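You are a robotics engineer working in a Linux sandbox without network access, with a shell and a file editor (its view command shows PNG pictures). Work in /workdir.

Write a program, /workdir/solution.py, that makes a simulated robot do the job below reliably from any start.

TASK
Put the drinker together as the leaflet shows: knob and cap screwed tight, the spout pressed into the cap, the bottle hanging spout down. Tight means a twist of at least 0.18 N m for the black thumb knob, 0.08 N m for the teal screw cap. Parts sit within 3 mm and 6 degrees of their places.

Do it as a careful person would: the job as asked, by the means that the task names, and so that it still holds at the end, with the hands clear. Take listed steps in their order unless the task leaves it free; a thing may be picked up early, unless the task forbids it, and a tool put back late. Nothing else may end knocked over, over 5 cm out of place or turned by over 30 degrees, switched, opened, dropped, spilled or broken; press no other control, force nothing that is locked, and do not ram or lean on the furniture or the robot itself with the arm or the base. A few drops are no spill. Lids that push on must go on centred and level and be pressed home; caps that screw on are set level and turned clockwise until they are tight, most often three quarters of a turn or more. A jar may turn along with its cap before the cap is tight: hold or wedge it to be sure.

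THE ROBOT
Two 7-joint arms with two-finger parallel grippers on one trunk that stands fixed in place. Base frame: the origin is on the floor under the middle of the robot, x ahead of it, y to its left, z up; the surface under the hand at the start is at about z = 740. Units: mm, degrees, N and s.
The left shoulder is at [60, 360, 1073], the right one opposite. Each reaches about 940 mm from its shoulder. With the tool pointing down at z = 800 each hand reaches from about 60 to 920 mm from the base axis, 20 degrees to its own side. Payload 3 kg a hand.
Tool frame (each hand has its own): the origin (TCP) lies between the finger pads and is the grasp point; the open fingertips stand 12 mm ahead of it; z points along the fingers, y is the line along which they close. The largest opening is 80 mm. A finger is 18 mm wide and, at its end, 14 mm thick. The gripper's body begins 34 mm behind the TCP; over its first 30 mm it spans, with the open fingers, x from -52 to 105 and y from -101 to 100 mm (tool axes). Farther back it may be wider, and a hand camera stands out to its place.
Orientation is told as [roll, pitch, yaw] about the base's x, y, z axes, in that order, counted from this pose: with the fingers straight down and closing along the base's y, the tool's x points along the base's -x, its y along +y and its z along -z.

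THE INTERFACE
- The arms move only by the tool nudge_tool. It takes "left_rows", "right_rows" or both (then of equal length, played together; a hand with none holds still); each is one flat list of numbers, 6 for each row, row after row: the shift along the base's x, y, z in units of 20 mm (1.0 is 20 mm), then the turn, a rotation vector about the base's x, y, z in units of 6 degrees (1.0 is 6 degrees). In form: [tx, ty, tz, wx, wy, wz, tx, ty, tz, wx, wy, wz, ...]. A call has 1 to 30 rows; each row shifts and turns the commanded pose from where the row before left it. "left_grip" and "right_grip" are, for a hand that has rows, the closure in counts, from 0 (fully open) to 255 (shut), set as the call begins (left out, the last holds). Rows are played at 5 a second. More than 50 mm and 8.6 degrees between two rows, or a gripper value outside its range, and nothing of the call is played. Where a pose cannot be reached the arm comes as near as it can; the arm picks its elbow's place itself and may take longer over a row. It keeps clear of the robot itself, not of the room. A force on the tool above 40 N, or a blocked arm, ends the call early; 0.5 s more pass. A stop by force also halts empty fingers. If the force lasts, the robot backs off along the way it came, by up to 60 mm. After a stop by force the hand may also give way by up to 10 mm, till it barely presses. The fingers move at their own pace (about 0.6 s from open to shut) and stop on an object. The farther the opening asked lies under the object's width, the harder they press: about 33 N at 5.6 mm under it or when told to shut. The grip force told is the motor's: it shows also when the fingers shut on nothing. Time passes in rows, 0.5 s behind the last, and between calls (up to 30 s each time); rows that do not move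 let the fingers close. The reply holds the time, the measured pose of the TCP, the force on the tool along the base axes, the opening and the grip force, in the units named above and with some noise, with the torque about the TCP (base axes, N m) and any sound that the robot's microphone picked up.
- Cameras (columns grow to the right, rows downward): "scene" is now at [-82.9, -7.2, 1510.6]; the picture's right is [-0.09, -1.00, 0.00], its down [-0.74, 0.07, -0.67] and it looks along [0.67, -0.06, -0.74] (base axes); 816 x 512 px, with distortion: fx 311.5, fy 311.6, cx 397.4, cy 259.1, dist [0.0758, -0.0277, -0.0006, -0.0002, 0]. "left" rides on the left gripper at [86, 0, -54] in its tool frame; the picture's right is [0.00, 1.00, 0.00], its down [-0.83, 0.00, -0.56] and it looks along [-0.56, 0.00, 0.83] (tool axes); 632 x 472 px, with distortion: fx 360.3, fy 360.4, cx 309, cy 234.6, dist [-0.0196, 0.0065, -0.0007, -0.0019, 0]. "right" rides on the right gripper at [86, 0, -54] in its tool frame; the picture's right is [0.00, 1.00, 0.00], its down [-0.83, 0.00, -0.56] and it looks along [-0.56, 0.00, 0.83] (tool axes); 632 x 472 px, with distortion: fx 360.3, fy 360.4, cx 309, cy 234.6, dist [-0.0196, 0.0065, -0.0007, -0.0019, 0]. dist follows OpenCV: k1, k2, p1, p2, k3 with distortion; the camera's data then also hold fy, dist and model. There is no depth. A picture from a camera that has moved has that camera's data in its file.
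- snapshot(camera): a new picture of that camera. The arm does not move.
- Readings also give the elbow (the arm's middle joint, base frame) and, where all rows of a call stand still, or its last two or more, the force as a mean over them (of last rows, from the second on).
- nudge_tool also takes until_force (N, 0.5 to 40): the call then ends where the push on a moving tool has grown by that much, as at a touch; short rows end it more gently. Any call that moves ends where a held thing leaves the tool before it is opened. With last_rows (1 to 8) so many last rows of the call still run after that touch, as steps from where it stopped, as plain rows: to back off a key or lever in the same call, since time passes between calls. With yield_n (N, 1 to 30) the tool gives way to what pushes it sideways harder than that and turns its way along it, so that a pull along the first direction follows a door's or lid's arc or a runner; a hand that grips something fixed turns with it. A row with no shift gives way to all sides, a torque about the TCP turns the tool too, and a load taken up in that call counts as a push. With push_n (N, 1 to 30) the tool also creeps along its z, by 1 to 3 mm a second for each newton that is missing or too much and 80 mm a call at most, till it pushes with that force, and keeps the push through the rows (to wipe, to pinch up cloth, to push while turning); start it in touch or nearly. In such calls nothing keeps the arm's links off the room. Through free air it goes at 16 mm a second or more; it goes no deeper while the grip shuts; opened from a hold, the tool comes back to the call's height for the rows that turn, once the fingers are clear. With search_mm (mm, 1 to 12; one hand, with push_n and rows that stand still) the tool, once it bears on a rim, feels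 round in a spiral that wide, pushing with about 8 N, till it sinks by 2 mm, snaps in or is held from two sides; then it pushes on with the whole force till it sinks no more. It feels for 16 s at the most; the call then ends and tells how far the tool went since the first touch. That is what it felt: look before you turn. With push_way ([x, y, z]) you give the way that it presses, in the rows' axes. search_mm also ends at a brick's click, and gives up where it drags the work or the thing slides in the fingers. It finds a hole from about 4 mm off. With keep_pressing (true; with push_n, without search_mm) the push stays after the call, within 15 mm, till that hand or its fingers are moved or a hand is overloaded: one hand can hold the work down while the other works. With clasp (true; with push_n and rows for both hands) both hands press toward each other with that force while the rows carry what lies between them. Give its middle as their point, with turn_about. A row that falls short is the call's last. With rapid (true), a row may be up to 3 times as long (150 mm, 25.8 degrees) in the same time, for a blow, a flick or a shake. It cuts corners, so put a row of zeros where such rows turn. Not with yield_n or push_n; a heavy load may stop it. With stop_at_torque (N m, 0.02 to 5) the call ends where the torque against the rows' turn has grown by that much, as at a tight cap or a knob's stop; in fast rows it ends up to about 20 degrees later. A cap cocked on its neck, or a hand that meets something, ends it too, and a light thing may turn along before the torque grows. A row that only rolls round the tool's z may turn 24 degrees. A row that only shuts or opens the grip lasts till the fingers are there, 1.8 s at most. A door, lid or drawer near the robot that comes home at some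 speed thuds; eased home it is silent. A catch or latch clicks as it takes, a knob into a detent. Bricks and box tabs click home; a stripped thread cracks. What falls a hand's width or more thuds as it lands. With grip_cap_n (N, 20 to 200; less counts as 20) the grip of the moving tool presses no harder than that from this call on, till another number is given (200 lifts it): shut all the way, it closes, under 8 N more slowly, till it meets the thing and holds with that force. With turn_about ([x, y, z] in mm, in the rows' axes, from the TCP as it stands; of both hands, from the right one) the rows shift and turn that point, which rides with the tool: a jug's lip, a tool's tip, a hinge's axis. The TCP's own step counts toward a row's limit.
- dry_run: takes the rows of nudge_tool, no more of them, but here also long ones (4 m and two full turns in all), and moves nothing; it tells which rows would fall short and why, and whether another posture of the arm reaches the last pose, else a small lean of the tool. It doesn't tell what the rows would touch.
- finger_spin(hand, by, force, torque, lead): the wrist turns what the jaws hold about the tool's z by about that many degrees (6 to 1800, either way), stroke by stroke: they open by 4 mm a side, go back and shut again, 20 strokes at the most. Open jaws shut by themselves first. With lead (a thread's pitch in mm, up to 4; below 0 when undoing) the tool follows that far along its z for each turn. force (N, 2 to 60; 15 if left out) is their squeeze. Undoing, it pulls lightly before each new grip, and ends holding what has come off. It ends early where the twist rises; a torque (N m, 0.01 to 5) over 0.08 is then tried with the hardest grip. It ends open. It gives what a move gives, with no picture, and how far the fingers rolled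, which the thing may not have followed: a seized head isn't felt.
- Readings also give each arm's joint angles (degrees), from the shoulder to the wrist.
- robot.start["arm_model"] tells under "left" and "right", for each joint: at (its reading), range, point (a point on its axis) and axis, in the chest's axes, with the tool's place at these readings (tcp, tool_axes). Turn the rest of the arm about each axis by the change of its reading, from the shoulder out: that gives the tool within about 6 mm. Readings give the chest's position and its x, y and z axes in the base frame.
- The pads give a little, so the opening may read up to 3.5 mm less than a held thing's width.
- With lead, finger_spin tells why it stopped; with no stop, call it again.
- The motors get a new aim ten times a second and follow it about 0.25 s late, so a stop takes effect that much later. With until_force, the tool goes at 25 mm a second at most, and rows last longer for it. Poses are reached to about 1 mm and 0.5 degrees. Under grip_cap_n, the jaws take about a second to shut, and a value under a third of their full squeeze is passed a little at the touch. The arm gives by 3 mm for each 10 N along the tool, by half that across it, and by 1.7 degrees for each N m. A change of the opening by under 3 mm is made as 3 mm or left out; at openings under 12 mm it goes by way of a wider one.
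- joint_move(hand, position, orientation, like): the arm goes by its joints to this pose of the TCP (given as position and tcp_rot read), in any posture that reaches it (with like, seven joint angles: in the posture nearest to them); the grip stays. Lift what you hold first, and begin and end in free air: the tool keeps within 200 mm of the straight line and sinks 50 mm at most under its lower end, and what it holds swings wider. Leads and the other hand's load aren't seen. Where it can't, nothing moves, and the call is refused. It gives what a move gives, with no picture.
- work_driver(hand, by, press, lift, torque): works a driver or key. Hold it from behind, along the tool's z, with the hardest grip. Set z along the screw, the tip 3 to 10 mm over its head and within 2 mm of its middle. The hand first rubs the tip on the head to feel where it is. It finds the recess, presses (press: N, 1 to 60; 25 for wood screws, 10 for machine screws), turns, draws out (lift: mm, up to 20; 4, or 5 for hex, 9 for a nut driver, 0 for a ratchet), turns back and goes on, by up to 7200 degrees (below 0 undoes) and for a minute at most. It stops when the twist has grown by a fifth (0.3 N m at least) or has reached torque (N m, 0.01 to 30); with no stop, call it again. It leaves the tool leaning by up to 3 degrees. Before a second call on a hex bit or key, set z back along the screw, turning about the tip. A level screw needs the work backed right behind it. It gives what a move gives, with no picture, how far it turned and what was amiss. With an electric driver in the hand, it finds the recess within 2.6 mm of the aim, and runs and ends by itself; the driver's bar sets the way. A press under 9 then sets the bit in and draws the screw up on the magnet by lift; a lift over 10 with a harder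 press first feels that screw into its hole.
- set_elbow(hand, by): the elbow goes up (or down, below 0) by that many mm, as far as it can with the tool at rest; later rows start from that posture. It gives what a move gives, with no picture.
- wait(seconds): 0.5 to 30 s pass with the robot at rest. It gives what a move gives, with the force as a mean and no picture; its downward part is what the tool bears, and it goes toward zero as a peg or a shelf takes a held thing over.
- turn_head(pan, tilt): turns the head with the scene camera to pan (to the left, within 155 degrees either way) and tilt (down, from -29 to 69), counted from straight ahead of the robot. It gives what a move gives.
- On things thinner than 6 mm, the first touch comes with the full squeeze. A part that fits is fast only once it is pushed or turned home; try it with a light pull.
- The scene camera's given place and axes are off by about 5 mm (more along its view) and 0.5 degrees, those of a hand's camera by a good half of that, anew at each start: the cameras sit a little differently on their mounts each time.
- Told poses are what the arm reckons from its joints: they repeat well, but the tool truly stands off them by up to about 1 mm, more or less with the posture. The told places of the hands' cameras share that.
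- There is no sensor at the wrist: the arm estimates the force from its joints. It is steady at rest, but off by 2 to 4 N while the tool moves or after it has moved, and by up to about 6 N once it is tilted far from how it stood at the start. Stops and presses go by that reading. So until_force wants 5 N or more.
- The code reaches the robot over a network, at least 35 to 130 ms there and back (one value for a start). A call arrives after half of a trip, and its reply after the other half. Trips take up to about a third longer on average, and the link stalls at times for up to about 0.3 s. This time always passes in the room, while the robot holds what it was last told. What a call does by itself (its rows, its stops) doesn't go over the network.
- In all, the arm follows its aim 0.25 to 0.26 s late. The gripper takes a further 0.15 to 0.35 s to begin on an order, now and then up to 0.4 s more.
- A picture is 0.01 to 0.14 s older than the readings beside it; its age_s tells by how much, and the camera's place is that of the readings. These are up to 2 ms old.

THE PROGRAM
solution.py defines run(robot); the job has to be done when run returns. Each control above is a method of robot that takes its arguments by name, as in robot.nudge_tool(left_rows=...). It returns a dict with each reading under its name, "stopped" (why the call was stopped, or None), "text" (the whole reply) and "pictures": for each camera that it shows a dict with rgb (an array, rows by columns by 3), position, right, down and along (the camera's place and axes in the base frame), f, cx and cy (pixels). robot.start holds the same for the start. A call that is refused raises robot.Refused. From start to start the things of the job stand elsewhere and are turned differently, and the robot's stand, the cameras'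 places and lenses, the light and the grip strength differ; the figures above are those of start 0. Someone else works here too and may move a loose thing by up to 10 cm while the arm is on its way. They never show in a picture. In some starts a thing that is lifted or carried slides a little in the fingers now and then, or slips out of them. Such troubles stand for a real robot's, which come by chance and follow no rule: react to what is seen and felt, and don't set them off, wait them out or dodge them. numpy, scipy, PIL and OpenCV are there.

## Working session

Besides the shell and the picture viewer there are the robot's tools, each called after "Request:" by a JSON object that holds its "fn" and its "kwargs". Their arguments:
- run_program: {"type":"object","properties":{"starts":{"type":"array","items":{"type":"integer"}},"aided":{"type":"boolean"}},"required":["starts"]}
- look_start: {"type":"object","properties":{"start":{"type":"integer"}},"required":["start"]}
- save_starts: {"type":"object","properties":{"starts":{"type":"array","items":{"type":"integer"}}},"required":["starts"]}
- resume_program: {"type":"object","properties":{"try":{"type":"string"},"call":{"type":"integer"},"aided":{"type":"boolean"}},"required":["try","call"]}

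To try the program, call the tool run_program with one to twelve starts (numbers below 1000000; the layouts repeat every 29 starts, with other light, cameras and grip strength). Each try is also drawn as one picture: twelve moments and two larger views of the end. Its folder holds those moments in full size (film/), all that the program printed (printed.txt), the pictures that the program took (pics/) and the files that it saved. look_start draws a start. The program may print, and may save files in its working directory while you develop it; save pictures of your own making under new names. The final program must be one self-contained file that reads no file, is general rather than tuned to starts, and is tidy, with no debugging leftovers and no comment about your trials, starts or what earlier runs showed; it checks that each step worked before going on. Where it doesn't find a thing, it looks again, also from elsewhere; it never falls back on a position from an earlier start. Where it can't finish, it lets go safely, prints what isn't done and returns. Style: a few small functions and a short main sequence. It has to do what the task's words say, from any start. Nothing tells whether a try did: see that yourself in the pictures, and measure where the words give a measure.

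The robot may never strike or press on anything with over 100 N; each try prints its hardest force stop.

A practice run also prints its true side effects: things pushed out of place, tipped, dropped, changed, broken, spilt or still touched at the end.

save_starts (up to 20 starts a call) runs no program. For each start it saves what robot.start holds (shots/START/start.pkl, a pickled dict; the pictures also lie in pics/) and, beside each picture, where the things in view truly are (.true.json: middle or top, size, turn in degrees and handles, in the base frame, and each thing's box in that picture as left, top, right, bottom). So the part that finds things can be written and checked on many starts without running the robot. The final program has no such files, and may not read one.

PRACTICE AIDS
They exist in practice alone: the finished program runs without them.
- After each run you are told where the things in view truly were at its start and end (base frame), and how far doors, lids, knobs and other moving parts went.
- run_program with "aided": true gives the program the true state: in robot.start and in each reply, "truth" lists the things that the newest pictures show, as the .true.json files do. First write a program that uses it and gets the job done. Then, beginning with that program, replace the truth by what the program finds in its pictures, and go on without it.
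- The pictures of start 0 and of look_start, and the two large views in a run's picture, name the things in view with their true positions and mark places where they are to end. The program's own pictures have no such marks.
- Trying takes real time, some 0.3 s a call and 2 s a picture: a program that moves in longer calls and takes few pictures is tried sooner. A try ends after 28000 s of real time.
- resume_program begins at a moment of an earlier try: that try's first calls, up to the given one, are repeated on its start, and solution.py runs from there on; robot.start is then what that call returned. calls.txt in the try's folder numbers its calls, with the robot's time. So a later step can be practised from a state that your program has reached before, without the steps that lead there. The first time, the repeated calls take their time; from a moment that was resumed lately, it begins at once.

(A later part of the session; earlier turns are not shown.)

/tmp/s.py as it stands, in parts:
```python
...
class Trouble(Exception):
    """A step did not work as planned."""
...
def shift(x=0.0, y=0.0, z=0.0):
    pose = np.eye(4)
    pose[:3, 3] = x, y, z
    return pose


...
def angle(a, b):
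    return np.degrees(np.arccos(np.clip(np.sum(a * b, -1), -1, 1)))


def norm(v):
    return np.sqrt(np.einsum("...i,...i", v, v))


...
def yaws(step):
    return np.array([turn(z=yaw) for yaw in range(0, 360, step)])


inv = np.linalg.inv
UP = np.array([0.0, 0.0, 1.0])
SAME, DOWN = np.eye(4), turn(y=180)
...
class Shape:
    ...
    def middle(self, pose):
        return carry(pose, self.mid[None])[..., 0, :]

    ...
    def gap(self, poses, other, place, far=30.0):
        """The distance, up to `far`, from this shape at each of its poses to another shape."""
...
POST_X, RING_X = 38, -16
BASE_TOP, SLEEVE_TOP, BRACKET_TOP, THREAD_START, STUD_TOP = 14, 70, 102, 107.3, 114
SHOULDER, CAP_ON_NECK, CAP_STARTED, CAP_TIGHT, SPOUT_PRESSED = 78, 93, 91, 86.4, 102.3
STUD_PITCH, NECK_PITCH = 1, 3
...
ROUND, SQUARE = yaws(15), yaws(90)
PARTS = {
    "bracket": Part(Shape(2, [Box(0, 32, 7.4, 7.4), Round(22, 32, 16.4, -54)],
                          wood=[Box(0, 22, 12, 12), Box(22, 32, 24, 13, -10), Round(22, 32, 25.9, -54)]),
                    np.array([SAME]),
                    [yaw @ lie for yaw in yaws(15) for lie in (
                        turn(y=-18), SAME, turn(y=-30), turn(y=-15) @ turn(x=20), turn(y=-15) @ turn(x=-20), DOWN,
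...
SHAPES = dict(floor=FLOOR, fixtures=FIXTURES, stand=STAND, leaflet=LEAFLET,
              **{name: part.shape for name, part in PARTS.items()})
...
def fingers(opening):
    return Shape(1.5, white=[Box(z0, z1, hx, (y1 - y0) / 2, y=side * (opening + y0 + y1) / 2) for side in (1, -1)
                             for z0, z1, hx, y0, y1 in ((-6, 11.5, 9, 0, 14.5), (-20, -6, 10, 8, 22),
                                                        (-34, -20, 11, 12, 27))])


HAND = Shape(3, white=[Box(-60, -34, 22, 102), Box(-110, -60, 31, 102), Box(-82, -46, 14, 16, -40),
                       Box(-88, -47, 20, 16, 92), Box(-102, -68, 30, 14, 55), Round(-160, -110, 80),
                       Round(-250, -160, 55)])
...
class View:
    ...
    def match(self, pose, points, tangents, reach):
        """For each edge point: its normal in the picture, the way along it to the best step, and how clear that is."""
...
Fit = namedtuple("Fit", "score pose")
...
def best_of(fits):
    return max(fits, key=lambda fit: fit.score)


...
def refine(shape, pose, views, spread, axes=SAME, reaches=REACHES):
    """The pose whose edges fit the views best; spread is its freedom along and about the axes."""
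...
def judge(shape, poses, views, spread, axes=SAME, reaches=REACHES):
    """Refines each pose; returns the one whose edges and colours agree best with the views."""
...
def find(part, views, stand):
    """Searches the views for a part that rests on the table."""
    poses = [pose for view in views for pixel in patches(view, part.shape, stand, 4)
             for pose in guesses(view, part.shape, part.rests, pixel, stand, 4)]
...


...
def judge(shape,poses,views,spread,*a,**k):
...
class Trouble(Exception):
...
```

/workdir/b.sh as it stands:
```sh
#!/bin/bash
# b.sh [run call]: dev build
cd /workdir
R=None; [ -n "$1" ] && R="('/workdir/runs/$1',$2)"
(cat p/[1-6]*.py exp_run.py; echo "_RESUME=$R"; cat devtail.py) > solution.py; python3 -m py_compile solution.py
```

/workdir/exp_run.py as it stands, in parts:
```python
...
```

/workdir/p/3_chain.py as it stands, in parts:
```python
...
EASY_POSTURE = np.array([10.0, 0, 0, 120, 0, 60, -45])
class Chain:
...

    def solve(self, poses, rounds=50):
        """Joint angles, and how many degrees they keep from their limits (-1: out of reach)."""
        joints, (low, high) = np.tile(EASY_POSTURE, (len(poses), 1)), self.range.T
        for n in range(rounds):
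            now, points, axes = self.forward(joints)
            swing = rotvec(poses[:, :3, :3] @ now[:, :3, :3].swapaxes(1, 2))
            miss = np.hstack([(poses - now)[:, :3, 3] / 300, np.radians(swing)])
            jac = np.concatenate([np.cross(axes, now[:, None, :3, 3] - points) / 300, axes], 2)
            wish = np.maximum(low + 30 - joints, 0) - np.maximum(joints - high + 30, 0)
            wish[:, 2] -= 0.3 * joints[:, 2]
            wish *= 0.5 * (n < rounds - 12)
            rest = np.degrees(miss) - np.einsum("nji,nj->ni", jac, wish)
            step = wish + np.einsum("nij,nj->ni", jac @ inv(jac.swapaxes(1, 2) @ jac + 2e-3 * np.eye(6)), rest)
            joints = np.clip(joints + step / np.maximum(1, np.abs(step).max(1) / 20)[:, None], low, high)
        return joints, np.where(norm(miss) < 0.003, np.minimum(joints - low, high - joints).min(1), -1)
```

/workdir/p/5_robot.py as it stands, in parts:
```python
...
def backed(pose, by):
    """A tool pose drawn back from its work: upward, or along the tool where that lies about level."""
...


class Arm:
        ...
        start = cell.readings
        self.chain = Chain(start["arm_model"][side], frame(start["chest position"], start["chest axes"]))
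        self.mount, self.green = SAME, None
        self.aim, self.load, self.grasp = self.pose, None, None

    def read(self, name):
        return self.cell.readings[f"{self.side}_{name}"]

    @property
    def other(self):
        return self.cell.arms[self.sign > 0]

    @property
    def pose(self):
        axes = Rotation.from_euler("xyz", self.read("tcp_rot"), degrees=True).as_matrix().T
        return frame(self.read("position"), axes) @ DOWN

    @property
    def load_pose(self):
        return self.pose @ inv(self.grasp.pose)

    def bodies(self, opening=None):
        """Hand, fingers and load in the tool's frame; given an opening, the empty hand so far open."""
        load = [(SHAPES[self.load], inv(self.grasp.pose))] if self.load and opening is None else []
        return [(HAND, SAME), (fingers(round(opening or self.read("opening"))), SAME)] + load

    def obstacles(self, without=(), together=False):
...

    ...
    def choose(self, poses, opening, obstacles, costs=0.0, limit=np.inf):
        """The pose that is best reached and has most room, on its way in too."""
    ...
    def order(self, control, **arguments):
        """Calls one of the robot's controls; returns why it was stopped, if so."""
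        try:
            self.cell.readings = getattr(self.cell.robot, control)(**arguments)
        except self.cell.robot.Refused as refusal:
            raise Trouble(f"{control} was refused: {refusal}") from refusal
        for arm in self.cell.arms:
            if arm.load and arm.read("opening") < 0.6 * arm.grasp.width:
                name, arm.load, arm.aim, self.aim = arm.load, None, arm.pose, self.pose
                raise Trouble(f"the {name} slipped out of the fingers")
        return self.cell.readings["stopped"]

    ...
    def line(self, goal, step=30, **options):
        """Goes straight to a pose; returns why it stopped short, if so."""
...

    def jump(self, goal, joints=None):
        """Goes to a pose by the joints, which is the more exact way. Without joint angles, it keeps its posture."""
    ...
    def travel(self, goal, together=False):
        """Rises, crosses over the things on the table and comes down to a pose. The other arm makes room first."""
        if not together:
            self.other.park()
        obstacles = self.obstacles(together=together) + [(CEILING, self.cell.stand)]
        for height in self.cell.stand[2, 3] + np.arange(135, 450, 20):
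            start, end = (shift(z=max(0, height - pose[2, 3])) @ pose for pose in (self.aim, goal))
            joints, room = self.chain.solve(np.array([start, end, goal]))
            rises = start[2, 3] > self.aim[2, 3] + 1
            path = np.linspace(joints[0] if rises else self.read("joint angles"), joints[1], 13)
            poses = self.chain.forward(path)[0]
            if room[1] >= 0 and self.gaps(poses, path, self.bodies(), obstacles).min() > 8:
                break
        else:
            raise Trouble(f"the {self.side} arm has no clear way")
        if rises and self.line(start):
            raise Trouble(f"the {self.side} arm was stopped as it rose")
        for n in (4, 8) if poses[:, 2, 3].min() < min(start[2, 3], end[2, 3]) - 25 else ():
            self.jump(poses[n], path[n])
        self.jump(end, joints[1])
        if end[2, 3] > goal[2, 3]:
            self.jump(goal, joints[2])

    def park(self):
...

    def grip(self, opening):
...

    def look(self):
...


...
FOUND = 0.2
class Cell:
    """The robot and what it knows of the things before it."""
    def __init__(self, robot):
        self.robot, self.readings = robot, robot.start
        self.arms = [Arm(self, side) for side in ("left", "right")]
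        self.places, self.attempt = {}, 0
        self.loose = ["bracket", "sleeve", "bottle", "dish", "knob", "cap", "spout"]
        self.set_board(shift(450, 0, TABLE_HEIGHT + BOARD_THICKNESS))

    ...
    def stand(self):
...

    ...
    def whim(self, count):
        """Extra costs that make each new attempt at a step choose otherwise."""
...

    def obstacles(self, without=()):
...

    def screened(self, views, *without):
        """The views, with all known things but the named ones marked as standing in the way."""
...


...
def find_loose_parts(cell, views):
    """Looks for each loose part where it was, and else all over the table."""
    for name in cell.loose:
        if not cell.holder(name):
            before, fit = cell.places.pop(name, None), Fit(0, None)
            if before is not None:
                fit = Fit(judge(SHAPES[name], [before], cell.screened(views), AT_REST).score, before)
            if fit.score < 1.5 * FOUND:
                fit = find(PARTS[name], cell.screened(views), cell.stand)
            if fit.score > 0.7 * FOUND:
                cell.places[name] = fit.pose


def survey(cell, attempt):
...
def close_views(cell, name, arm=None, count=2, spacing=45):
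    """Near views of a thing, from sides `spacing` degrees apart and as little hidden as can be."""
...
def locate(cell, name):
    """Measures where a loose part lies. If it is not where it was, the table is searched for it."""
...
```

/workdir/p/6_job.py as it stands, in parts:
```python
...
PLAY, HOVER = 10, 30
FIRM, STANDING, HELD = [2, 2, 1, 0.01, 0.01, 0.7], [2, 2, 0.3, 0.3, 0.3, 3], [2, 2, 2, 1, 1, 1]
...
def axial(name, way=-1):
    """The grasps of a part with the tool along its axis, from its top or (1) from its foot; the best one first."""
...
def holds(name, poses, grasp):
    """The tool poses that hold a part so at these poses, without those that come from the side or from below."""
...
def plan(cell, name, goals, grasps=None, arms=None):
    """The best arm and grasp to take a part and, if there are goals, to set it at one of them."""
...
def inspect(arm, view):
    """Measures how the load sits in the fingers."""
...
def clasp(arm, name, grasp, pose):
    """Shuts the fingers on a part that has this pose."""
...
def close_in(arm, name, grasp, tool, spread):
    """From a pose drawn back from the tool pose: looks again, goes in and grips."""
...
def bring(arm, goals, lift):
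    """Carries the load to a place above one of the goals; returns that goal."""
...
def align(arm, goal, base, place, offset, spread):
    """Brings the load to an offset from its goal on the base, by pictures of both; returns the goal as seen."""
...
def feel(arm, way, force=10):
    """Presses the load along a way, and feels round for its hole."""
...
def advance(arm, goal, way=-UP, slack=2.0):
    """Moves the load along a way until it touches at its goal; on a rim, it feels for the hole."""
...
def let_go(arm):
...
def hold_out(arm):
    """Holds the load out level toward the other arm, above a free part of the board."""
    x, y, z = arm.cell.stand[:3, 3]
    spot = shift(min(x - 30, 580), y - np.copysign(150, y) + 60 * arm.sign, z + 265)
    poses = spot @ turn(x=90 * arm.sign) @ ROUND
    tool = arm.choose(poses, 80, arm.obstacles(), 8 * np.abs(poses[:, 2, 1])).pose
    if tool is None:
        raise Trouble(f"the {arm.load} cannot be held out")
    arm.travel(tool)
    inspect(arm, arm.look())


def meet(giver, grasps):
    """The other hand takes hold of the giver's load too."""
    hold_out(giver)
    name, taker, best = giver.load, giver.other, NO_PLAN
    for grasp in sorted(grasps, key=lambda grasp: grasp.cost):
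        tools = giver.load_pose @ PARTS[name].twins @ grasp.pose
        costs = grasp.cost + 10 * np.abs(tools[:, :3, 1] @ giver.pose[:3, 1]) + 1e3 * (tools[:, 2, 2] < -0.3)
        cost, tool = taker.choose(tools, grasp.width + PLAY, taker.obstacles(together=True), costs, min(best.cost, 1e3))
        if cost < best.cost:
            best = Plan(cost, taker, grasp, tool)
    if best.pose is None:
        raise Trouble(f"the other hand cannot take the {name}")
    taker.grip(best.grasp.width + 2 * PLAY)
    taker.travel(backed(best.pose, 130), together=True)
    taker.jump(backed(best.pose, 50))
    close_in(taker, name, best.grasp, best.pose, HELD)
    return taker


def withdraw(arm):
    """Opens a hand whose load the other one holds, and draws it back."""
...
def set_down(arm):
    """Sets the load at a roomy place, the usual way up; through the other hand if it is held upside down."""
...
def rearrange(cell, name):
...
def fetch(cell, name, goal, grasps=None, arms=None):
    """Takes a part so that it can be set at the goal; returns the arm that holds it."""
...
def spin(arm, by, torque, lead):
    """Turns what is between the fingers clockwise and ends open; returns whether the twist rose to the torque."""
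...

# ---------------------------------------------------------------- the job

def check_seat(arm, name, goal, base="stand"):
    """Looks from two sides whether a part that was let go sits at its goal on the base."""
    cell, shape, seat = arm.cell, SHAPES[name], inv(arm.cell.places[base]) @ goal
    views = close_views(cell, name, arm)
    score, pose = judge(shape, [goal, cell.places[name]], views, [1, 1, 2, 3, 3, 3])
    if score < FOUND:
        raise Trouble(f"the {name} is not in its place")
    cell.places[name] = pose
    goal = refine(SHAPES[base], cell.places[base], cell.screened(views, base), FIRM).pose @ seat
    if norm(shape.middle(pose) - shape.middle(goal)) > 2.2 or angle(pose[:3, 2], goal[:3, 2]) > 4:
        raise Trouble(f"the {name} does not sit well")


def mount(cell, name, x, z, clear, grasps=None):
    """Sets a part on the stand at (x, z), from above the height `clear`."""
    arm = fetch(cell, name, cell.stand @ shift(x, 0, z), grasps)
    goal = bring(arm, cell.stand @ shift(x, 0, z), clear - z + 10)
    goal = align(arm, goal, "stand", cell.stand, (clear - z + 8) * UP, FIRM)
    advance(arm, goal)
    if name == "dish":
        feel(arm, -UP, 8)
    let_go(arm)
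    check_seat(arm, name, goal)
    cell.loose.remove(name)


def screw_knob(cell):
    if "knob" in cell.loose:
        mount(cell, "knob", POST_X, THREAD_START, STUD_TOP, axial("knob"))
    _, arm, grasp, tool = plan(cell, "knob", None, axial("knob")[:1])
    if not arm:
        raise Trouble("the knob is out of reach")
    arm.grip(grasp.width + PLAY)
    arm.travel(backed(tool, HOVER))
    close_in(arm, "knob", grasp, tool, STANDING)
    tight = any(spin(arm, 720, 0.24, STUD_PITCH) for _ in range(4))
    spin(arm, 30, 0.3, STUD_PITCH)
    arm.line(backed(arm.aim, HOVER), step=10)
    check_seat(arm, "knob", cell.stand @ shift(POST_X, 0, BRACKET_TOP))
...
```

```bash
cd /workdir && python3 - <<'E'
s=open('p/3_chain.py').read()
s=s.replace('''    def solve(self, poses, rounds=50):
        """Joint angles, and how many degrees they keep from their limits (-1: out of reach)."""
        joints, (low, high) = np.tile(EASY_POSTURE, (len(poses), 1)), self.range.T
''','''    def solve(self, poses):
        """Joint angles, and how many degrees they keep from their limits (-1: out of reach)."""
        seeds = np.tile(EASY_POSTURE, (2, len(poses), 1))
        seeds[..., 6] += [[-70], [70]]
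        joints, room = self.approach(np.vstack([poses, poses]), np.vstack(seeds))
        best = np.arange(len(poses)) + len(poses) * np.argmax(room.reshape(2, -1), 0)
        return joints[best], room[best]

    def approach(self, poses, joints, rounds=50):
        """As solve, but starting from the given joint angles."""
        low, high = self.range.T
''')
open('p/3_chain.py','w').write(s)

s=open('p/5_robot.py').read()
s=s.replace('''        for height in self.cell.stand[2, 3] + np.arange(135, 450, 20):
            start, end = (shift(z=max(0, height - pose[2, 3])) @ pose for pose in (self.aim, goal))
            joints, room = self.chain.solve(np.array([start, end, goal]))
''','''        final = self.chain.solve(goal[None])[0][0]
        for height in self.cell.stand[2, 3] + np.arange(135, 450, 20):
            start, end = (shift(z=max(0, height - pose[2, 3])) @ pose for pose in (self.aim, goal))
            joints, room = self.chain.approach(np.array([start, end]), np.array([self.read("joint angles"), final]))
''')
s=s.replace("self.jump(goal, joints[2])","self.jump(goal, final)")
s=s.replace('''        for arm in self.cell.arms:
            if arm.load and arm.read''','''        self.cell.sounds += self.cell.readings.get("heard") or ""
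        for arm in self.cell.arms:
            if arm.load and arm.read''')
s=s.replace("self.places, self.attempt = {}, 0","self.places, self.attempt, self.sounds = {}, 0, \"\"")
s=s.replace('''            if fit.score < 1.5 * FOUND:
                fit = find(PARTS[name], cell.screened(views), cell.stand)
            if fit.score > 0.7 * FOUND:
                cell.places[name] = fit.pose
''','''            if fit.score < 1.5 * FOUND:
                fit = best_of([Fit(max(fit.score, 0.7 * FOUND), before),
                               find(PARTS[name], cell.screened(views), cell.stand)])
            if fit.pose is not None:
                cell.places[name] = fit.pose
''')
open('p/5_robot.py','w').write(s)

s=open('p/6_job.py').read()
s=s.replace('''        costs = grasp.cost + 10 * np.abs(tools[:, :3, 1] @ giver.pose[:3, 1]) + 1e3 * (tools[:, 2, 2] < -0.3)
        cost, tool = taker.choose(tools, grasp.width + PLAY, taker.obstacles(together=True), costs, min(best.cost, 1e3))
''','''        costs = grasp.cost + 10 * np.abs(tools[:, :3, 1] @ giver.pose[:3, 1]) + 50 * (tools[:, 2, 2] < -0.3)
        cost, tool = taker.choose(tools, grasp.width + PLAY, taker.obstacles(together=True), costs, best.cost)
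''')
s=s.replace("tool = arm.choose(poses, 80, arm.obstacles(), 8 * np.abs(poses[:, 2, 1])).pose","tool = arm.choose(poses, 80, arm.obstacles(), 8 * np.abs(poses[:, 2, 1]) + arm.cell.whim(len(poses))).pose")
a=s.index('# ---------------------------------------------------------------- the job')
s=s[:a]+'''# ---------------------------------------------------------------- the job

ATTEMPTS = 6


def check_seat(arm, name, goal, base="stand"):
    """Looks from two sides whether a part that was let go sits at its goal on the base."""
    cell, shape, seat = arm.cell, SHAPES[name], inv(arm.cell.places[base]) @ goal
    views = close_views(cell, name, arm)
    score, pose = judge(shape, [goal, cell.places[name]], views, [1, 1, 2, 3, 3, 3])
    if score < FOUND:
        raise Trouble(f"the {name} is not in its place")
    cell.places[name] = pose
    goal = refine(SHAPES[base], cell.places[base], cell.screened(views, base), FIRM).pose @ seat
    if norm(shape.middle(pose) - shape.middle(goal)) > 2.2 or angle(pose[:3, 2], goal[:3, 2]) > 4:
        raise Trouble(f"the {name} does not sit well")
    cell.places[name] = goal


def mount(cell, name, seat, lifts, base="stand", grasps=None):
    """Lowers a part onto its seat on the base, lining it up at each of the heights above that."""
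    goal = cell.places[base] @ seat
    arm = cell.holder(name) or fetch(cell, name, goal, grasps)
    above = bring(arm, goal, lifts[0] + 2)
    for lift in lifts:
        goal = align(arm, above, base, cell.places[base], lift * UP, FIRM)
    advance(arm, goal)
    if name == "dish":
        feel(arm, -UP, 8)
    let_go(arm)
    check_seat(arm, name, goal, base)


def fit_part(name, seat, lifts, base, cell):
    mount(cell, name, seat, lifts, base)
    cell.loose.remove(name)


def screw_knob(cell):
    seat = shift(POST_X, 0, BRACKET_TOP)
    if cell.attempt:
        locate(cell, "knob")
    if "knob" not in cell.places or norm((cell.places["knob"] - cell.stand @ seat)[:3, 3]) > 8:
        mount(cell, "knob", shift(POST_X, 0, THREAD_START), [15], grasps=axial("knob"))
    _, arm, grasp, tool = plan(cell, "knob", None, axial("knob")[:1])
    if not arm:
        raise Trouble("the knob is out of reach")
    arm.grip(grasp.width + PLAY)
    arm.travel(backed(tool, HOVER))
    close_in(arm, "knob", grasp, tool, STANDING)
    tight = any(spin(arm, 720, 0.24, STUD_PITCH) for _ in range(4))
    spin(arm, 30, 0.3, STUD_PITCH)
    arm.line(backed(arm.aim, HOVER), step=10)
    check_seat(arm, "knob", cell.stand @ seat)
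    if not tight:
        raise Trouble("the knob does not come tight")
    cell.loose.remove("knob")


def join(arm, whole, *parts):
    """From now on the parts count as a whole, which the arm holds."""
    for name in parts:
        arm.cell.loose.remove(name)
        arm.cell.places.pop(name, None)
    arm.cell.loose.append(whole)
    arm.load = whole


def spout_arm(cell):
    """The arm on the spout's side."""
    if "spout" not in cell.places:
        locate(cell, "spout")
    return max(cell.arms, key=lambda arm: arm.sign * cell.places["spout"][1, 3])


def stand_bottle(cell, arm):
    """Sees to it that the bottle stands upright, with room for the arm's hand to turn above it."""
    grasp = axial("capped bottle")[0]
    for _ in range(3):
        locate(cell, "bottle")
        tools = cell.places["bottle"] @ ROUND @ grasp.pose
        if tools[0, 2, 2] < -0.99 and arm.choose(tools, 45, arm.obstacles()).cost < 12:
            if min(shape.gap(tools, *obstacle).min() for shape in (HAND, fingers(45))
                   for obstacle in arm.obstacles(["bottle"])) > 6:
                return
        rearrange(cell, "bottle")
    raise Trouble("the bottle cannot be stood clear")


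def start_cap(cell):
    """Screws the cap onto the standing bottle until that turns along, and lifts the bottle by it."""
    arm, grasp = spout_arm(cell), axial("capped bottle")[0]
    stand_bottle(cell, arm)
    fetch(cell, "cap", cell.places["bottle"] @ shift(z=CAP_ON_NECK), axial("cap"), [arm])
    goal = bring(arm, cell.places["bottle"] @ shift(z=CAP_ON_NECK), 25)
    goal = align(arm, goal, "bottle", cell.places["bottle"], 18 * UP, STANDING)
    advance(arm, goal)
    bottle, cell.places["cap"] = goal @ shift(z=-CAP_ON_NECK), arm.load_pose
    spin(arm, 450, 0.1, NECK_PITCH)
    tools = bottle @ yaws(1) @ grasp.pose
    arm.jump(tools[np.argmax(tools[:, :3, 0] @ arm.pose[:3, 0])])
    clasp(arm, "cap", axial("cap")[0], arm.aim @ inv(axial("cap")[0].pose))
    del cell.places["cap"]
    arm.line(backed(arm.aim, HOVER), step=10)
    views = cell.screened([arm.look()], "bottle")
    stayed, came = (judge(SHAPES["bottle"], [pose], views, STANDING) for pose in (bottle, shift(z=HOVER) @ bottle))
    if came.score < max(stayed.score, 0.5 * FOUND):
        raise Trouble("the cap has not caught the thread")
    join(arm, "capped bottle", "bottle", "cap")
    arm.grasp = grasp
    inspect(arm, views[0])


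def hold_both_ends(cell, name):
    """One hand holds the bottle by its cap and the other by its foot; returns the first."""
    arm = cell.holder(name) or fetch(cell, name, None, axial(name)[:1], [spout_arm(cell)])
    if arm.by_foot:
        return meet(arm, axial(name)[:1])
    return meet(arm, axial(name, 1)[:1]).other


def screw_cap(cell):
    if "cap" in cell.loose:
        start_cap(cell)
    arm = hold_both_ends(cell, "capped bottle")
    tight = spin(arm, 1080, 0.18, NECK_PITCH)
    holder = withdraw(arm)
    if not tight:
        raise Trouble("the cap does not come tight")
    join(holder, "shut bottle", "capped bottle")


def push_in(arm, bottle):
    """Presses the spout into the cap till it snaps; if that is not heard, a light pull has to show it fast."""
    out, arm.cell.sounds = bottle[:3, 2], ""
    tools = bottle @ shift(z=SPOUT_PRESSED) @ ROUND @ arm.grasp.pose
    costs = 20 * tools[:, 2, 2] + arm.cell.whim(len(tools))
    tool = arm.choose(shift(*20 * out) @ tools, 20, arm.obstacles(together=True), costs).pose
    if tool is None:
        raise Trouble("the spout cannot be brought to the cap")
    arm.travel(shift(*50 * out) @ tool, together=True)
    try:
        arm.jump(tool)
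        goal = align(arm, shift(*-20 * out) @ tool @ inv(arm.grasp.pose), "shut bottle", bottle, 14 * out, HELD)
        advance(arm, goal, -out, 3.5)
        arm.line(shift(*-30 * out) @ arm.aim, step=2, until_force=22)
        arm.line(goal @ arm.grasp.pose, step=3)
        if "snap" not in arm.cell.sounds and not arm.line(shift(*20 * out) @ arm.aim, step=2, until_force=5):
            raise Trouble("the spout does not snap in")
    except Trouble:
        arm.line(shift(*70 * out) @ arm.aim, step=10)
        raise


def press_spout(cell):
    """One hand holds the bottle by its foot while the other, holding the spout by its tube, presses it in."""
    holder = cell.holder("shut bottle") or withdraw(hold_both_ends(cell, "shut bottle"))
    arm = fetch(cell, "spout", None, [grasp for grasp in PARTS["spout"].grasps if grasp.pose[2, 0] < -0.99][:1])
    hold_out(holder)
    push_in(arm, holder.load_pose)
    join(holder, "whole bottle", "shut bottle", "spout")
    withdraw(arm)


STEPS = {
    "find the kit": get_bearings,
    "set the dish into its ring": partial(fit_part, "dish", shift(RING_X, 0, BASE_TOP), [19], "stand"),
    "slide the sleeve over the post": partial(fit_part, "sleeve", shift(POST_X, 0, BASE_TOP), [108], "stand"),
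    "set the bracket on the post": partial(fit_part, "bracket", shift(POST_X, 0, SLEEVE_TOP), [52], "stand"),
    "screw the knob tight": screw_knob,
    "screw the cap tight": screw_cap,
    "press the spout into the cap": press_spout,
    "hang the bottle": partial(fit_part, "whole bottle", shift(RING_X - POST_X, 0, BRACKET_TOP - SLEEVE_TOP + SHOULDER)
                               @ DOWN, [75, 33], "bracket"),
}


def free_hands(cell, keep_bottle=True):
    """Opens and draws back the empty hands, and sets down what the others hold."""
    for arm in cell.arms:
        arm.aim = arm.pose
        if not arm.load:
            arm.grip(arm.read("opening") + PLAY)
            if norm((arm.pose - arm.other.pose)[:3, 3]) < 180 and arm.other.load:
                arm.line(backed(arm.aim, 110))
    for arm in sorted(cell.arms, key=lambda arm: arm.by_foot):
        if arm.load and not (keep_bottle and arm.by_foot):
            set_down(arm)


def persist(cell, step):
    """Tries a step until it works; returns whether it did."""
    for cell.attempt in range(ATTEMPTS):
        try:
            if cell.attempt:
                free_hands(cell)
            step(cell)
            return True
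        except Trouble as trouble:
            print(f"Trouble: {trouble}")
    return False


def retire(cell):
    free_hands(cell, keep_bottle=False)
    for arm in cell.arms:
        arm.park()


def run(robot):
    cell, todo = Cell(robot), list(STEPS)
    while todo and persist(cell, STEPS[todo[0]]):
        todo.pop(0)
    if not persist(cell, retire):
        todo.append("clear the hands")
    print("Not done: " + ", ".join(todo) if todo else "The drinker is put together.")
'''
open('p/6_job.py','w').write(s)
s=open('p/5_robot.py').read()
s=s.replace('''    def bodies(self, opening=None):''','''    @property
    def by_foot(self):
        """Whether the hand holds the bottle from its foot."""
        return "bottle" in (self.load or "") and self.grasp.pose[2, 2] > 0.99

    def bodies(self, opening=None):''')
open('p/5_robot.py','w').write(s)
E
echo > exp_run.py; ./b.sh
```

```text
(no output)
```

Request:
{"fn": "run_program", "kwargs": {"starts": [0,28,41,32,37,36], "aided": true}}

```text
start 0: the program ran to its end; ended at 1339 s after 587 calls; force stops 0; side effects: none; picture: runs/024_start0/film.png
truly, at the start (base frame, mm): steel drip dish middle [686.0, 183.0, 764.0], turned -135.0 degrees; square wooden sleeve middle [541.0, 263.0, 785.0], turned 131.0 degrees; ring bracket middle [526.0, 190.0, 773.0], turned 78.0 degrees; drinker bottle middle [448.0, -219.0, 807.0], turned 101.0 degrees; black thumb knob middle [688.0, -54.0, 765.0], turned 35.0 degrees; teal screw cap middle [631.0, -295.0, 769.0], turned 88.0 degrees; steel spout middle [590.0, -360.0, 765.0], turned -142.0 degrees; drinker stand middle [573.0, -40.0, 814.0], turned -90.0 degrees; drinker kit board middle [573.0, -40.0, 759.0], turned -90.0 degrees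; drinker leaflet middle [875.0, -82.0, 873.0], turned -96.0 degrees
truly, at the end (base frame, mm): steel drip dish middle [558.0, -40.0, 778.0], turned 155.0 degrees; square wooden sleeve middle [610.0, -40.0, 799.0], turned 1.0 degrees; ring bracket middle [578.0, -40.0, 843.0], turned -91.0 degrees; drinker bottle middle [557.0, -40.0, 889.0], turned 176.0 degrees; black thumb knob middle [611.0, -40.0, 867.0], turned 80.0 degrees
Trouble: the bracket slipped out of the fingers
Trouble: the bracket slipped out of the fingers
Trouble: there is no room to set the bracket down
Trouble: the knob is no longer where it was
Trouble: the whole bottle does not go into its place
Trouble: the whole bottle does not go into its place
Trouble: the whole bottle does not go into its place
The drinker is put together.
real 1621s cpu 145s

start 28: the program ran to its end; ended at 941 s after 412 calls; force stops 1, the hardest at 40 N; side effects: none; picture: runs/024_start28/film.png
truly, at the start (base frame, mm): steel drip dish middle [611.0, 73.0, 764.0], turned 146.0 degrees; square wooden sleeve middle [493.0, 10.0, 785.0], turned -45.0 degrees; ring bracket middle [451.0, 208.0, 773.0], turned 88.0 degrees; drinker bottle middle [653.0, -281.0, 807.0], turned -20.0 degrees; black thumb knob middle [667.0, -19.0, 765.0], turned -112.0 degrees; teal screw cap middle [599.0, -358.0, 769.0], turned 122.0 degrees; steel spout middle [405.0, -312.0, 765.0], turned 30.0 degrees; drinker stand middle [523.0, -90.0, 814.0], turned -90.0 degrees; drinker kit board middle [523.0, -90.0, 759.0], turned -90.0 degrees; drinker leaflet middle [817.0, -5.0, 873.0], turned -96.0 degrees
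truly, at the end (base frame, mm): steel drip dish middle [507.0, -88.0, 778.0], turned 130.0 degrees; square wooden sleeve middle [561.0, -91.0, 799.0], turned -91.0 degrees; ring bracket middle [528.0, -90.0, 843.0], turned -91.0 degrees; drinker bottle middle [508.0, -90.0, 889.0], turned -172.0 degrees; black thumb knob middle [561.0, -91.0, 867.0], turned -91.0 degrees; steel spout middle [508.0, -90.0, 815.0], turned 36.0 degrees
Trouble: the capped bottle is no longer where it was
The drinker is put together.
real 1074s cpu 91s

start 41: the program ran to its end; ended at 1120 s after 483 calls; force stops 0; side effects: none; picture: runs/024_start41/film.png
truly, at the start (base frame, mm): steel drip dish middle [549.0, 194.0, 764.0], turned 139.0 degrees; square wooden sleeve middle [530.0, 32.0, 785.0], turned 9.0 degrees; ring bracket middle [592.0, 318.0, 766.0], turned -104.0 degrees; drinker bottle middle [593.0, 119.0, 807.0], turned 105.0 degrees; black thumb knob middle [744.0, 278.0, 765.0], turned 126.0 degrees; teal screw cap middle [675.0, -255.0, 769.0], turned 58.0 degrees; steel spout middle [760.0, -105.0, 765.0], turned -18.0 degrees; drinker stand middle [623.0, 10.0, 814.0], turned -90.0 degrees; drinker kit board middle [623.0, 10.0, 759.0], turned -90.0 degrees; drinker leaflet middle [916.0, 108.0, 873.0], turned -87.0 degrees
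truly, at the end (base frame, mm): steel drip dish middle [607.0, 11.0, 778.0], turned 127.0 degrees; square wooden sleeve middle [661.0, 10.0, 799.0], turned 89.0 degrees; ring bracket middle [628.0, 9.0, 843.0], turned -89.0 degrees; drinker bottle middle [606.0, 9.0, 889.0], turned 180.0 degrees; black thumb knob middle [661.0, 10.0, 867.0], turned 77.0 degrees; steel spout middle [606.0, 9.0, 815.0], turned 133.0 degrees
Trouble: the bracket slipped out of the fingers
Trouble: the knob is no longer where it was
The drinker is put together.
real 1314s cpu 113s

start 32: the program ran to its end; ended at 218 s after 129 calls; force stops 0; side effects: drinker tube is still touched; picture: runs/024_start32/film.png
truly, at the start (base frame, mm): steel drip dish middle [539.0, 148.0, 764.0], turned -56.0 degrees; square wooden sleeve middle [716.0, 201.0, 785.0], turned 78.0 degrees; ring bracket middle [647.0, 248.0, 766.0], turned -171.0 degrees; drinker bottle middle [628.0, -274.0, 807.0], turned -95.0 degrees; black thumb knob middle [537.0, 214.0, 765.0], turned 21.0 degrees; teal screw cap middle [639.0, -88.0, 769.0], turned 65.0 degrees; steel spout middle [427.0, -85.0, 765.0], turned 138.0 degrees; drinker stand middle [573.0, 10.0, 814.0], turned -90.0 degrees; drinker kit board middle [573.0, 10.0, 759.0], turned -90.0 degrees; drinker leaflet middle [871.0, -5.0, 873.0], turned -83.0 degrees
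truly, at the end (base frame, mm): steel drip dish middle [558.0, 12.0, 778.0], turned -97.0 degrees; square wooden sleeve middle [716.0, 201.0, 946.0], turned 78.0 degrees; ring bracket middle [647.0, 248.0, 766.0], turned -171.0 degrees; drinker bottle middle [628.0, -274.0, 807.0], turned -95.0 degrees; black thumb knob middle [537.0, 214.0, 765.0], turned 21.0 degrees; teal screw cap middle [639.0, -88.0, 769.0], turned 65.0 degrees; steel spout middle [428.0, -84.0, 765.0], turned 50.0 degrees; drinker leaflet middle [871.0, -5.0, 873.0], turned -83.0 degrees; drinker stand middle [573.0, 10.0, 814.0], turned -90.0 degrees; drinker kit board middle [573.0, 10.0, 759.0], turned -90.0 degrees
Trouble: joint_move was refused: it found no way there; nothing moved
Trouble: joint_move was refused: it found no way there; nothing moved
Trouble: joint_move was refused: it found no way there; nothing moved
Trouble: joint_move was refused: it found no way there; nothing moved
Trouble: joint_move was refused: it found no way there; nothing moved
Trouble: joint_move was refused: it found no way there; nothing moved
Trouble: joint_move was refused: it found no way there; nothing moved
Trouble: joint_move was refused: it found no way there; nothing moved
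Trouble: joint_move was refused: it found no way there; nothing moved
Trouble: joint_move was refused: it found no way there; nothing moved
Trouble: joint_move was refused: it found no way there; nothing moved
Trouble: joint_move was refused: it found no way there; nothing moved
Not done: slide the sleeve over the post, set the bracket on the post, screw the knob tight, screw the cap tight, press the spout into the cap, hang the bottle, clear the hands
real 266s cpu 45s

start 37: the program ran to its end; ended at 824 s after 371 calls; force stops 7, the hardest at 46 N; side effects: none; picture: runs/024_start37/film.png
truly, at the start (base frame, mm): steel drip dish middle [486.0, -27.0, 764.0], turned -66.0 degrees; square wooden sleeve middle [722.0, -270.0, 785.0], turned -51.0 degrees; ring bracket middle [564.0, 117.0, 766.0], turned -5.0 degrees; drinker bottle middle [548.0, -302.0, 807.0], turned -125.0 degrees; black thumb knob middle [715.0, 8.0, 765.0], turned -90.0 degrees; teal screw cap middle [676.0, -331.0, 769.0], turned 93.0 degrees; steel spout middle [754.0, -147.0, 765.0], turned -155.0 degrees; drinker stand middle [623.0, -90.0, 814.0], turned -90.0 degrees; drinker kit board middle [623.0, -90.0, 759.0], turned -90.0 degrees
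truly, at the end (base frame, mm): steel drip dish middle [606.0, -88.0, 778.0], turned -83.0 degrees; square wooden sleeve middle [661.0, -90.0, 799.0], turned -91.0 degrees; ring bracket middle [628.0, -90.0, 843.0], turned -91.0 degrees; drinker bottle middle [530.0, 12.0, 778.0], turned 0.0 degrees; black thumb knob middle [661.0, -91.0, 867.0], turned -140.0 degrees; teal screw cap middle [530.0, 66.0, 778.0], turned -180.0 degrees; steel spout middle [754.0, -148.0, 765.0], turned -67.0 degrees
Trouble: the knob is no longer where it was
Trouble: the cap has not caught the thread
Trouble: the right arm was stopped on its way: stopped (right hand): the force on the tool passed its limit at 40 N (the readings are from after the stop); the commanded pose is now the measured one
Trouble: the right arm was stopped on its way: stopped (right hand): the force on the tool passed its limit at 40 N (the readings are from after the stop); the commanded pose is now the measured one
Trouble: the right arm was stopped on its way: stopped (right hand): the force on the tool passed its limit at 40 N (the readings are from after the stop); the commanded pose is now the measured one
Trouble: the right arm was stopped on its way: stopped (right hand): the force on the tool passed its limit at 40 N (the readings are from after the stop); the commanded pose is now the measured one
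Trouble: the right arm was stopped on its way: stopped (right hand): the force on the tool passed its limit at 40 N (the readings are from after the stop); the commanded pose is now the measured one
Trouble: the right arm was stopped on its way: stopped (right hand): the force on the tool passed its limit at 46 N (the readings are from after the stop); the commanded pose is now the measured one
Not done: screw the cap tight, press the spout into the cap, hang the bottle
real 909s cpu 87s

start 36: the program ran to its end; ended at 1221 s after 530 calls; force stops 0; side effects: none; picture: runs/024_start36/film.png
truly, at the start (base frame, mm): steel drip dish middle [583.0, 239.0, 764.0], turned 153.0 degrees; square wooden sleeve middle [523.0, -150.0, 785.0], turned -149.0 degrees; ring bracket middle [424.0, 246.0, 766.0], turned -112.0 degrees; drinker bottle middle [378.0, 33.0, 807.0], turned -113.0 degrees; black thumb knob middle [516.0, 311.0, 765.0], turned -142.0 degrees; teal screw cap middle [521.0, 94.0, 769.0], turned -70.0 degrees; steel spout middle [589.0, -287.0, 765.0], turned 10.0 degrees; drinker stand middle [523.0, 10.0, 814.0], turned -90.0 degrees; drinker kit board middle [523.0, 10.0, 759.0], turned -90.0 degrees; drinker leaflet middle [813.0, -2.0, 873.0], turned -89.0 degrees
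truly, at the end (base frame, mm): steel drip dish middle [506.0, 11.0, 778.0], turned 76.0 degrees; ring bracket middle [529.0, 10.0, 843.0], turned -91.0 degrees; drinker bottle middle [507.0, 12.0, 889.0], turned 12.0 degrees; black thumb knob middle [561.0, 10.0, 867.0], turned 128.0 degrees; steel spout middle [507.0, 12.0, 815.0], turned 82.0 degrees
Trouble: the dish does not sit well
Trouble: the dish does not sit well
Trouble: the spout slipped out of the fingers
Trouble: the whole bottle does not go into its place
The drinker is put together.
real 1679s cpu 134s
```

```bash
cd /workdir && cat > tr.sh <<'E'
#!/bin/bash
# tr.sh run from to : compact trace between call numbers
awk -v a=$2 -v b=$3 '{ if (match($0,/^ *[#@][0-9]+/)) { n=substr($0,RSTART,RLENGTH); gsub(/[^0-9]/,"",n); n+=0 } if (n>=a && n<=b) print }' runs/$1/trace.txt | sed -E 's/ M \[[^]]*\]//; s/ +/ /g; s/\[ /[/g; s/ [0-9]+s (joint|nudge|finge)/ \1/; s/ [0-9.]+s$//; s/stopped in row ([0-9]+) \((left|right) hand\)/row \1/' | cut -c1-${4:-210}
E
chmod +x tr.sh; cat > tb.sh <<'E'
#!/bin/bash
for d in runs/$1_start*; do echo -n "${d#runs/}: "; awk '{ if (match($0,/^ *[#@][0-9]+/)) { n=substr($0,RSTART,RLENGTH); gsub(/[^0-9]/,"",n) } if (/TROUBLE/) printf "%s %s; ", n, substr($0,12,44) }' $d/trace.txt; echo; done
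E
chmod +x tb.sh; ./tb.sh 024; ./tr.sh 024_start37 283 320
```

```text
024_start0: 147 the bracket slipped out of the fingers; 175 the bracket slipped out of the fingers; 216 there is no room to set the bracket down; 288 the knob is no longer where it was; 525 the whole bottle does not go into its place; 543 the whole bottle does not go into its place; 561 the whole bottle does not go into its place; 
024_start28: 287 the capped bottle is no longer where it was; 
024_start32: 104 joint_move was refused: it found no way ther; 107 joint_move was refused: it found no way ther; 110 joint_move was refused: it found no way ther; 112 joint_move was refused: it found no way ther; 114 joint_move was refused: it found no way ther; 116 joint_move was refused: it found no way ther; 118 joint_move was refused: it found no way ther; 120 joint_move was refused: it found no way ther; 122 joint_move was refused: it found no way ther; 124 joint_move was refused: it found no way ther; 126 joint_move was refused: it found no way ther; 128 joint_move was refused: it found no way ther; 
024_start36: 79 the dish does not sit well; 123 the dish does not sit well; 438 the spout slipped out of the fingers; 502 the whole bottle does not go into its place; 
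024_start37: 208 the knob is no longer where it was; 337 the cap has not caught the thread; 340 the right arm was stopped on its way: stoppe; 344 the right arm was stopped on its way: stoppe; 348 the right arm was stopped on its way: stoppe; 352 the right arm was stopped on its way: stoppe; 356 the right arm was stopped on its way: stoppe; 360 the right arm was stopped on its way: stoppe; 
024_start41: 162 the bracket slipped out of the fingers; 272 the knob is no longer where it was; 
 @283 judge knob n2 v2 score 0.31 err [0.2 0.7 0.5] tilt 2/0 at [661. -91. 867.]
 #284 joint r [519.6 -445.2 1107.5] [0. -0.2 0. ] F [1.2 1.3 -1.6] op 38.9 stops so far: 1, the hardest at 40 N
 #285 joint l [661.8 90.2 1144.7] [0.1 22. 0.2] F [-1.7 0.2 -0.7] op 36.1 stops so far: 1, the hardest at 40 N
 #288 joint r [660.8 -269.6 1144.8] [0.2 21.9 0. ] F [1.4 1. -0.7] op 38.9 stops so far: 1, the hardest at 40 N
 @290 judge bottle n1 v2 score 0.43 err [0.6 -1. -2.3] tilt 2/0 at [548. -302. 807.]
 @290 judge cap n1 v2 score 0.56 err [0.7 -1.2 -1.5] tilt 1/0 at [676. -331. 769.]
 @290 judge spout n1 v2 score 0.45 err [0.1 -1. -0.3] tilt 93/90 at [754. -148. 765.]
 #291 joint l [519.9 356. 1108.1] [-0.2 0. 0.1] F [0. -1.3 1.5] op 36.1 stops so far: 1, the hardest at 40 N
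 #292 joint r [531.3 -332.5 948.2] [0. 4.8 60. ] F [2.2 1.5 -1.7] op 38.9 stops so far: 1, the hardest at 40 N
 #295 joint r [530.9 -274.3 948.1] [0.1 4.9 -60. ] F [1.7 1.4 -2.1] op 38.9 stops so far: 1, the hardest at 40 N
 @297 judge bottle n11 v2 score 0.56 err [0.5 0.3 0.7] tilt 0/0 at [548. -302. 807.]
 #298 joint l [661.4 91.2 1144.3] [0.2 22. 0.2] F [-1.8 1.5 0.7] op 36.1 stops so far: 1, the hardest at 40 N
 #301 joint r [661. -269.8 1144.4] [0. 22. -0.1] F [1.3 1.2 -1.8] op 38.9 stops so far: 1, the hardest at 40 N
 @303 judge bottle n1 v2 score 0.44 err [0.8 -1. 0.7] tilt 3/0 at [548. -302. 807.]
 @303 judge cap n1 v2 score 0.58 err [1.1 -0.5 -1.7] tilt 3/0 at [676. -331. 769.]
 @303 judge spout n1 v2 score 0.44 err [0.5 -0.9 -0.1] tilt 93/90 at [754. -148. 765.]
 #304 joint l [519.9 356.2 1107. ] [0.2 0.1 0. ] F [-2. -1.4 0.5] op 36.1 stops so far: 1, the hardest at 40 N
 #305 joint r [659.2 -362.7 910.6] [-0.1 5. 60. ] F [0.9 0.2 -1.6] op 38.9 stops so far: 1, the hardest at 40 N
 #308 joint r [659.2 -304.2 910.2] [0.3 5.1 -60. ] F [0.6 1.3 -1.3] op 38.9 stops so far: 1, the hardest at 40 N
 @310 judge cap n11 v2 score 0.51 err [0.4 0.5 0.4] tilt 0/0 at [676. -331. 769.]
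 plan cap right cost 2.3 w30 at [-0. 0. 15.] dir [0. 0. -1.]
 #311 nudge r [659.1 -304.4 910.3] [0.2 5.1 -59.9] F [0.6 1.4 -1.2] op 38.9 {'right_grip': 127} stops so far: 1, the hardest at 40 N
 #312 joint r [676.7 -330.3 892.7] [0. 0. 45.] F [0.7 0.4 -0.5] op 38.9 stops so far: 1, the hardest at 40 N
 #313 joint r [676.4 -330.3 803.1] [0.1 0. 44.9] F [0.8 1.5 -1.2] op 38.9 stops so far: 1, the hardest at 40 N
 @315 judge cap n1 v1 score 0.44 err [0.4 0.6 0.4] tilt 0/0 at [676. -331. 769.]
 #316 joint r [676.4 -330.5 794.9] [0. 0. 44.9] F [1.4 1.6 -1.8] op 38.9 stops so far: 1, the hardest at 40 N
 #317 nudge r [676.8 -330.5 771.9] [0. 0. 44.9] F [1.5 1.7 -0.5] op 38.9 {'until_force': 8} stops so far: 1, the hardest at 40 N
 #318 nudge r [676.7 -330.6 771.9] [0. 0. 44.9] F [1.5 1.6 -0.6] op 29.0 {'right_grip': 255} stops so far: 1, the hardest at 40 N
 #319 nudge r [676.5 -330.6 802. ] [0.1 0. 44.9] F [1.3 1.6 -1.5] op 29.0 stops so far: 1, the hardest at 40 N
```

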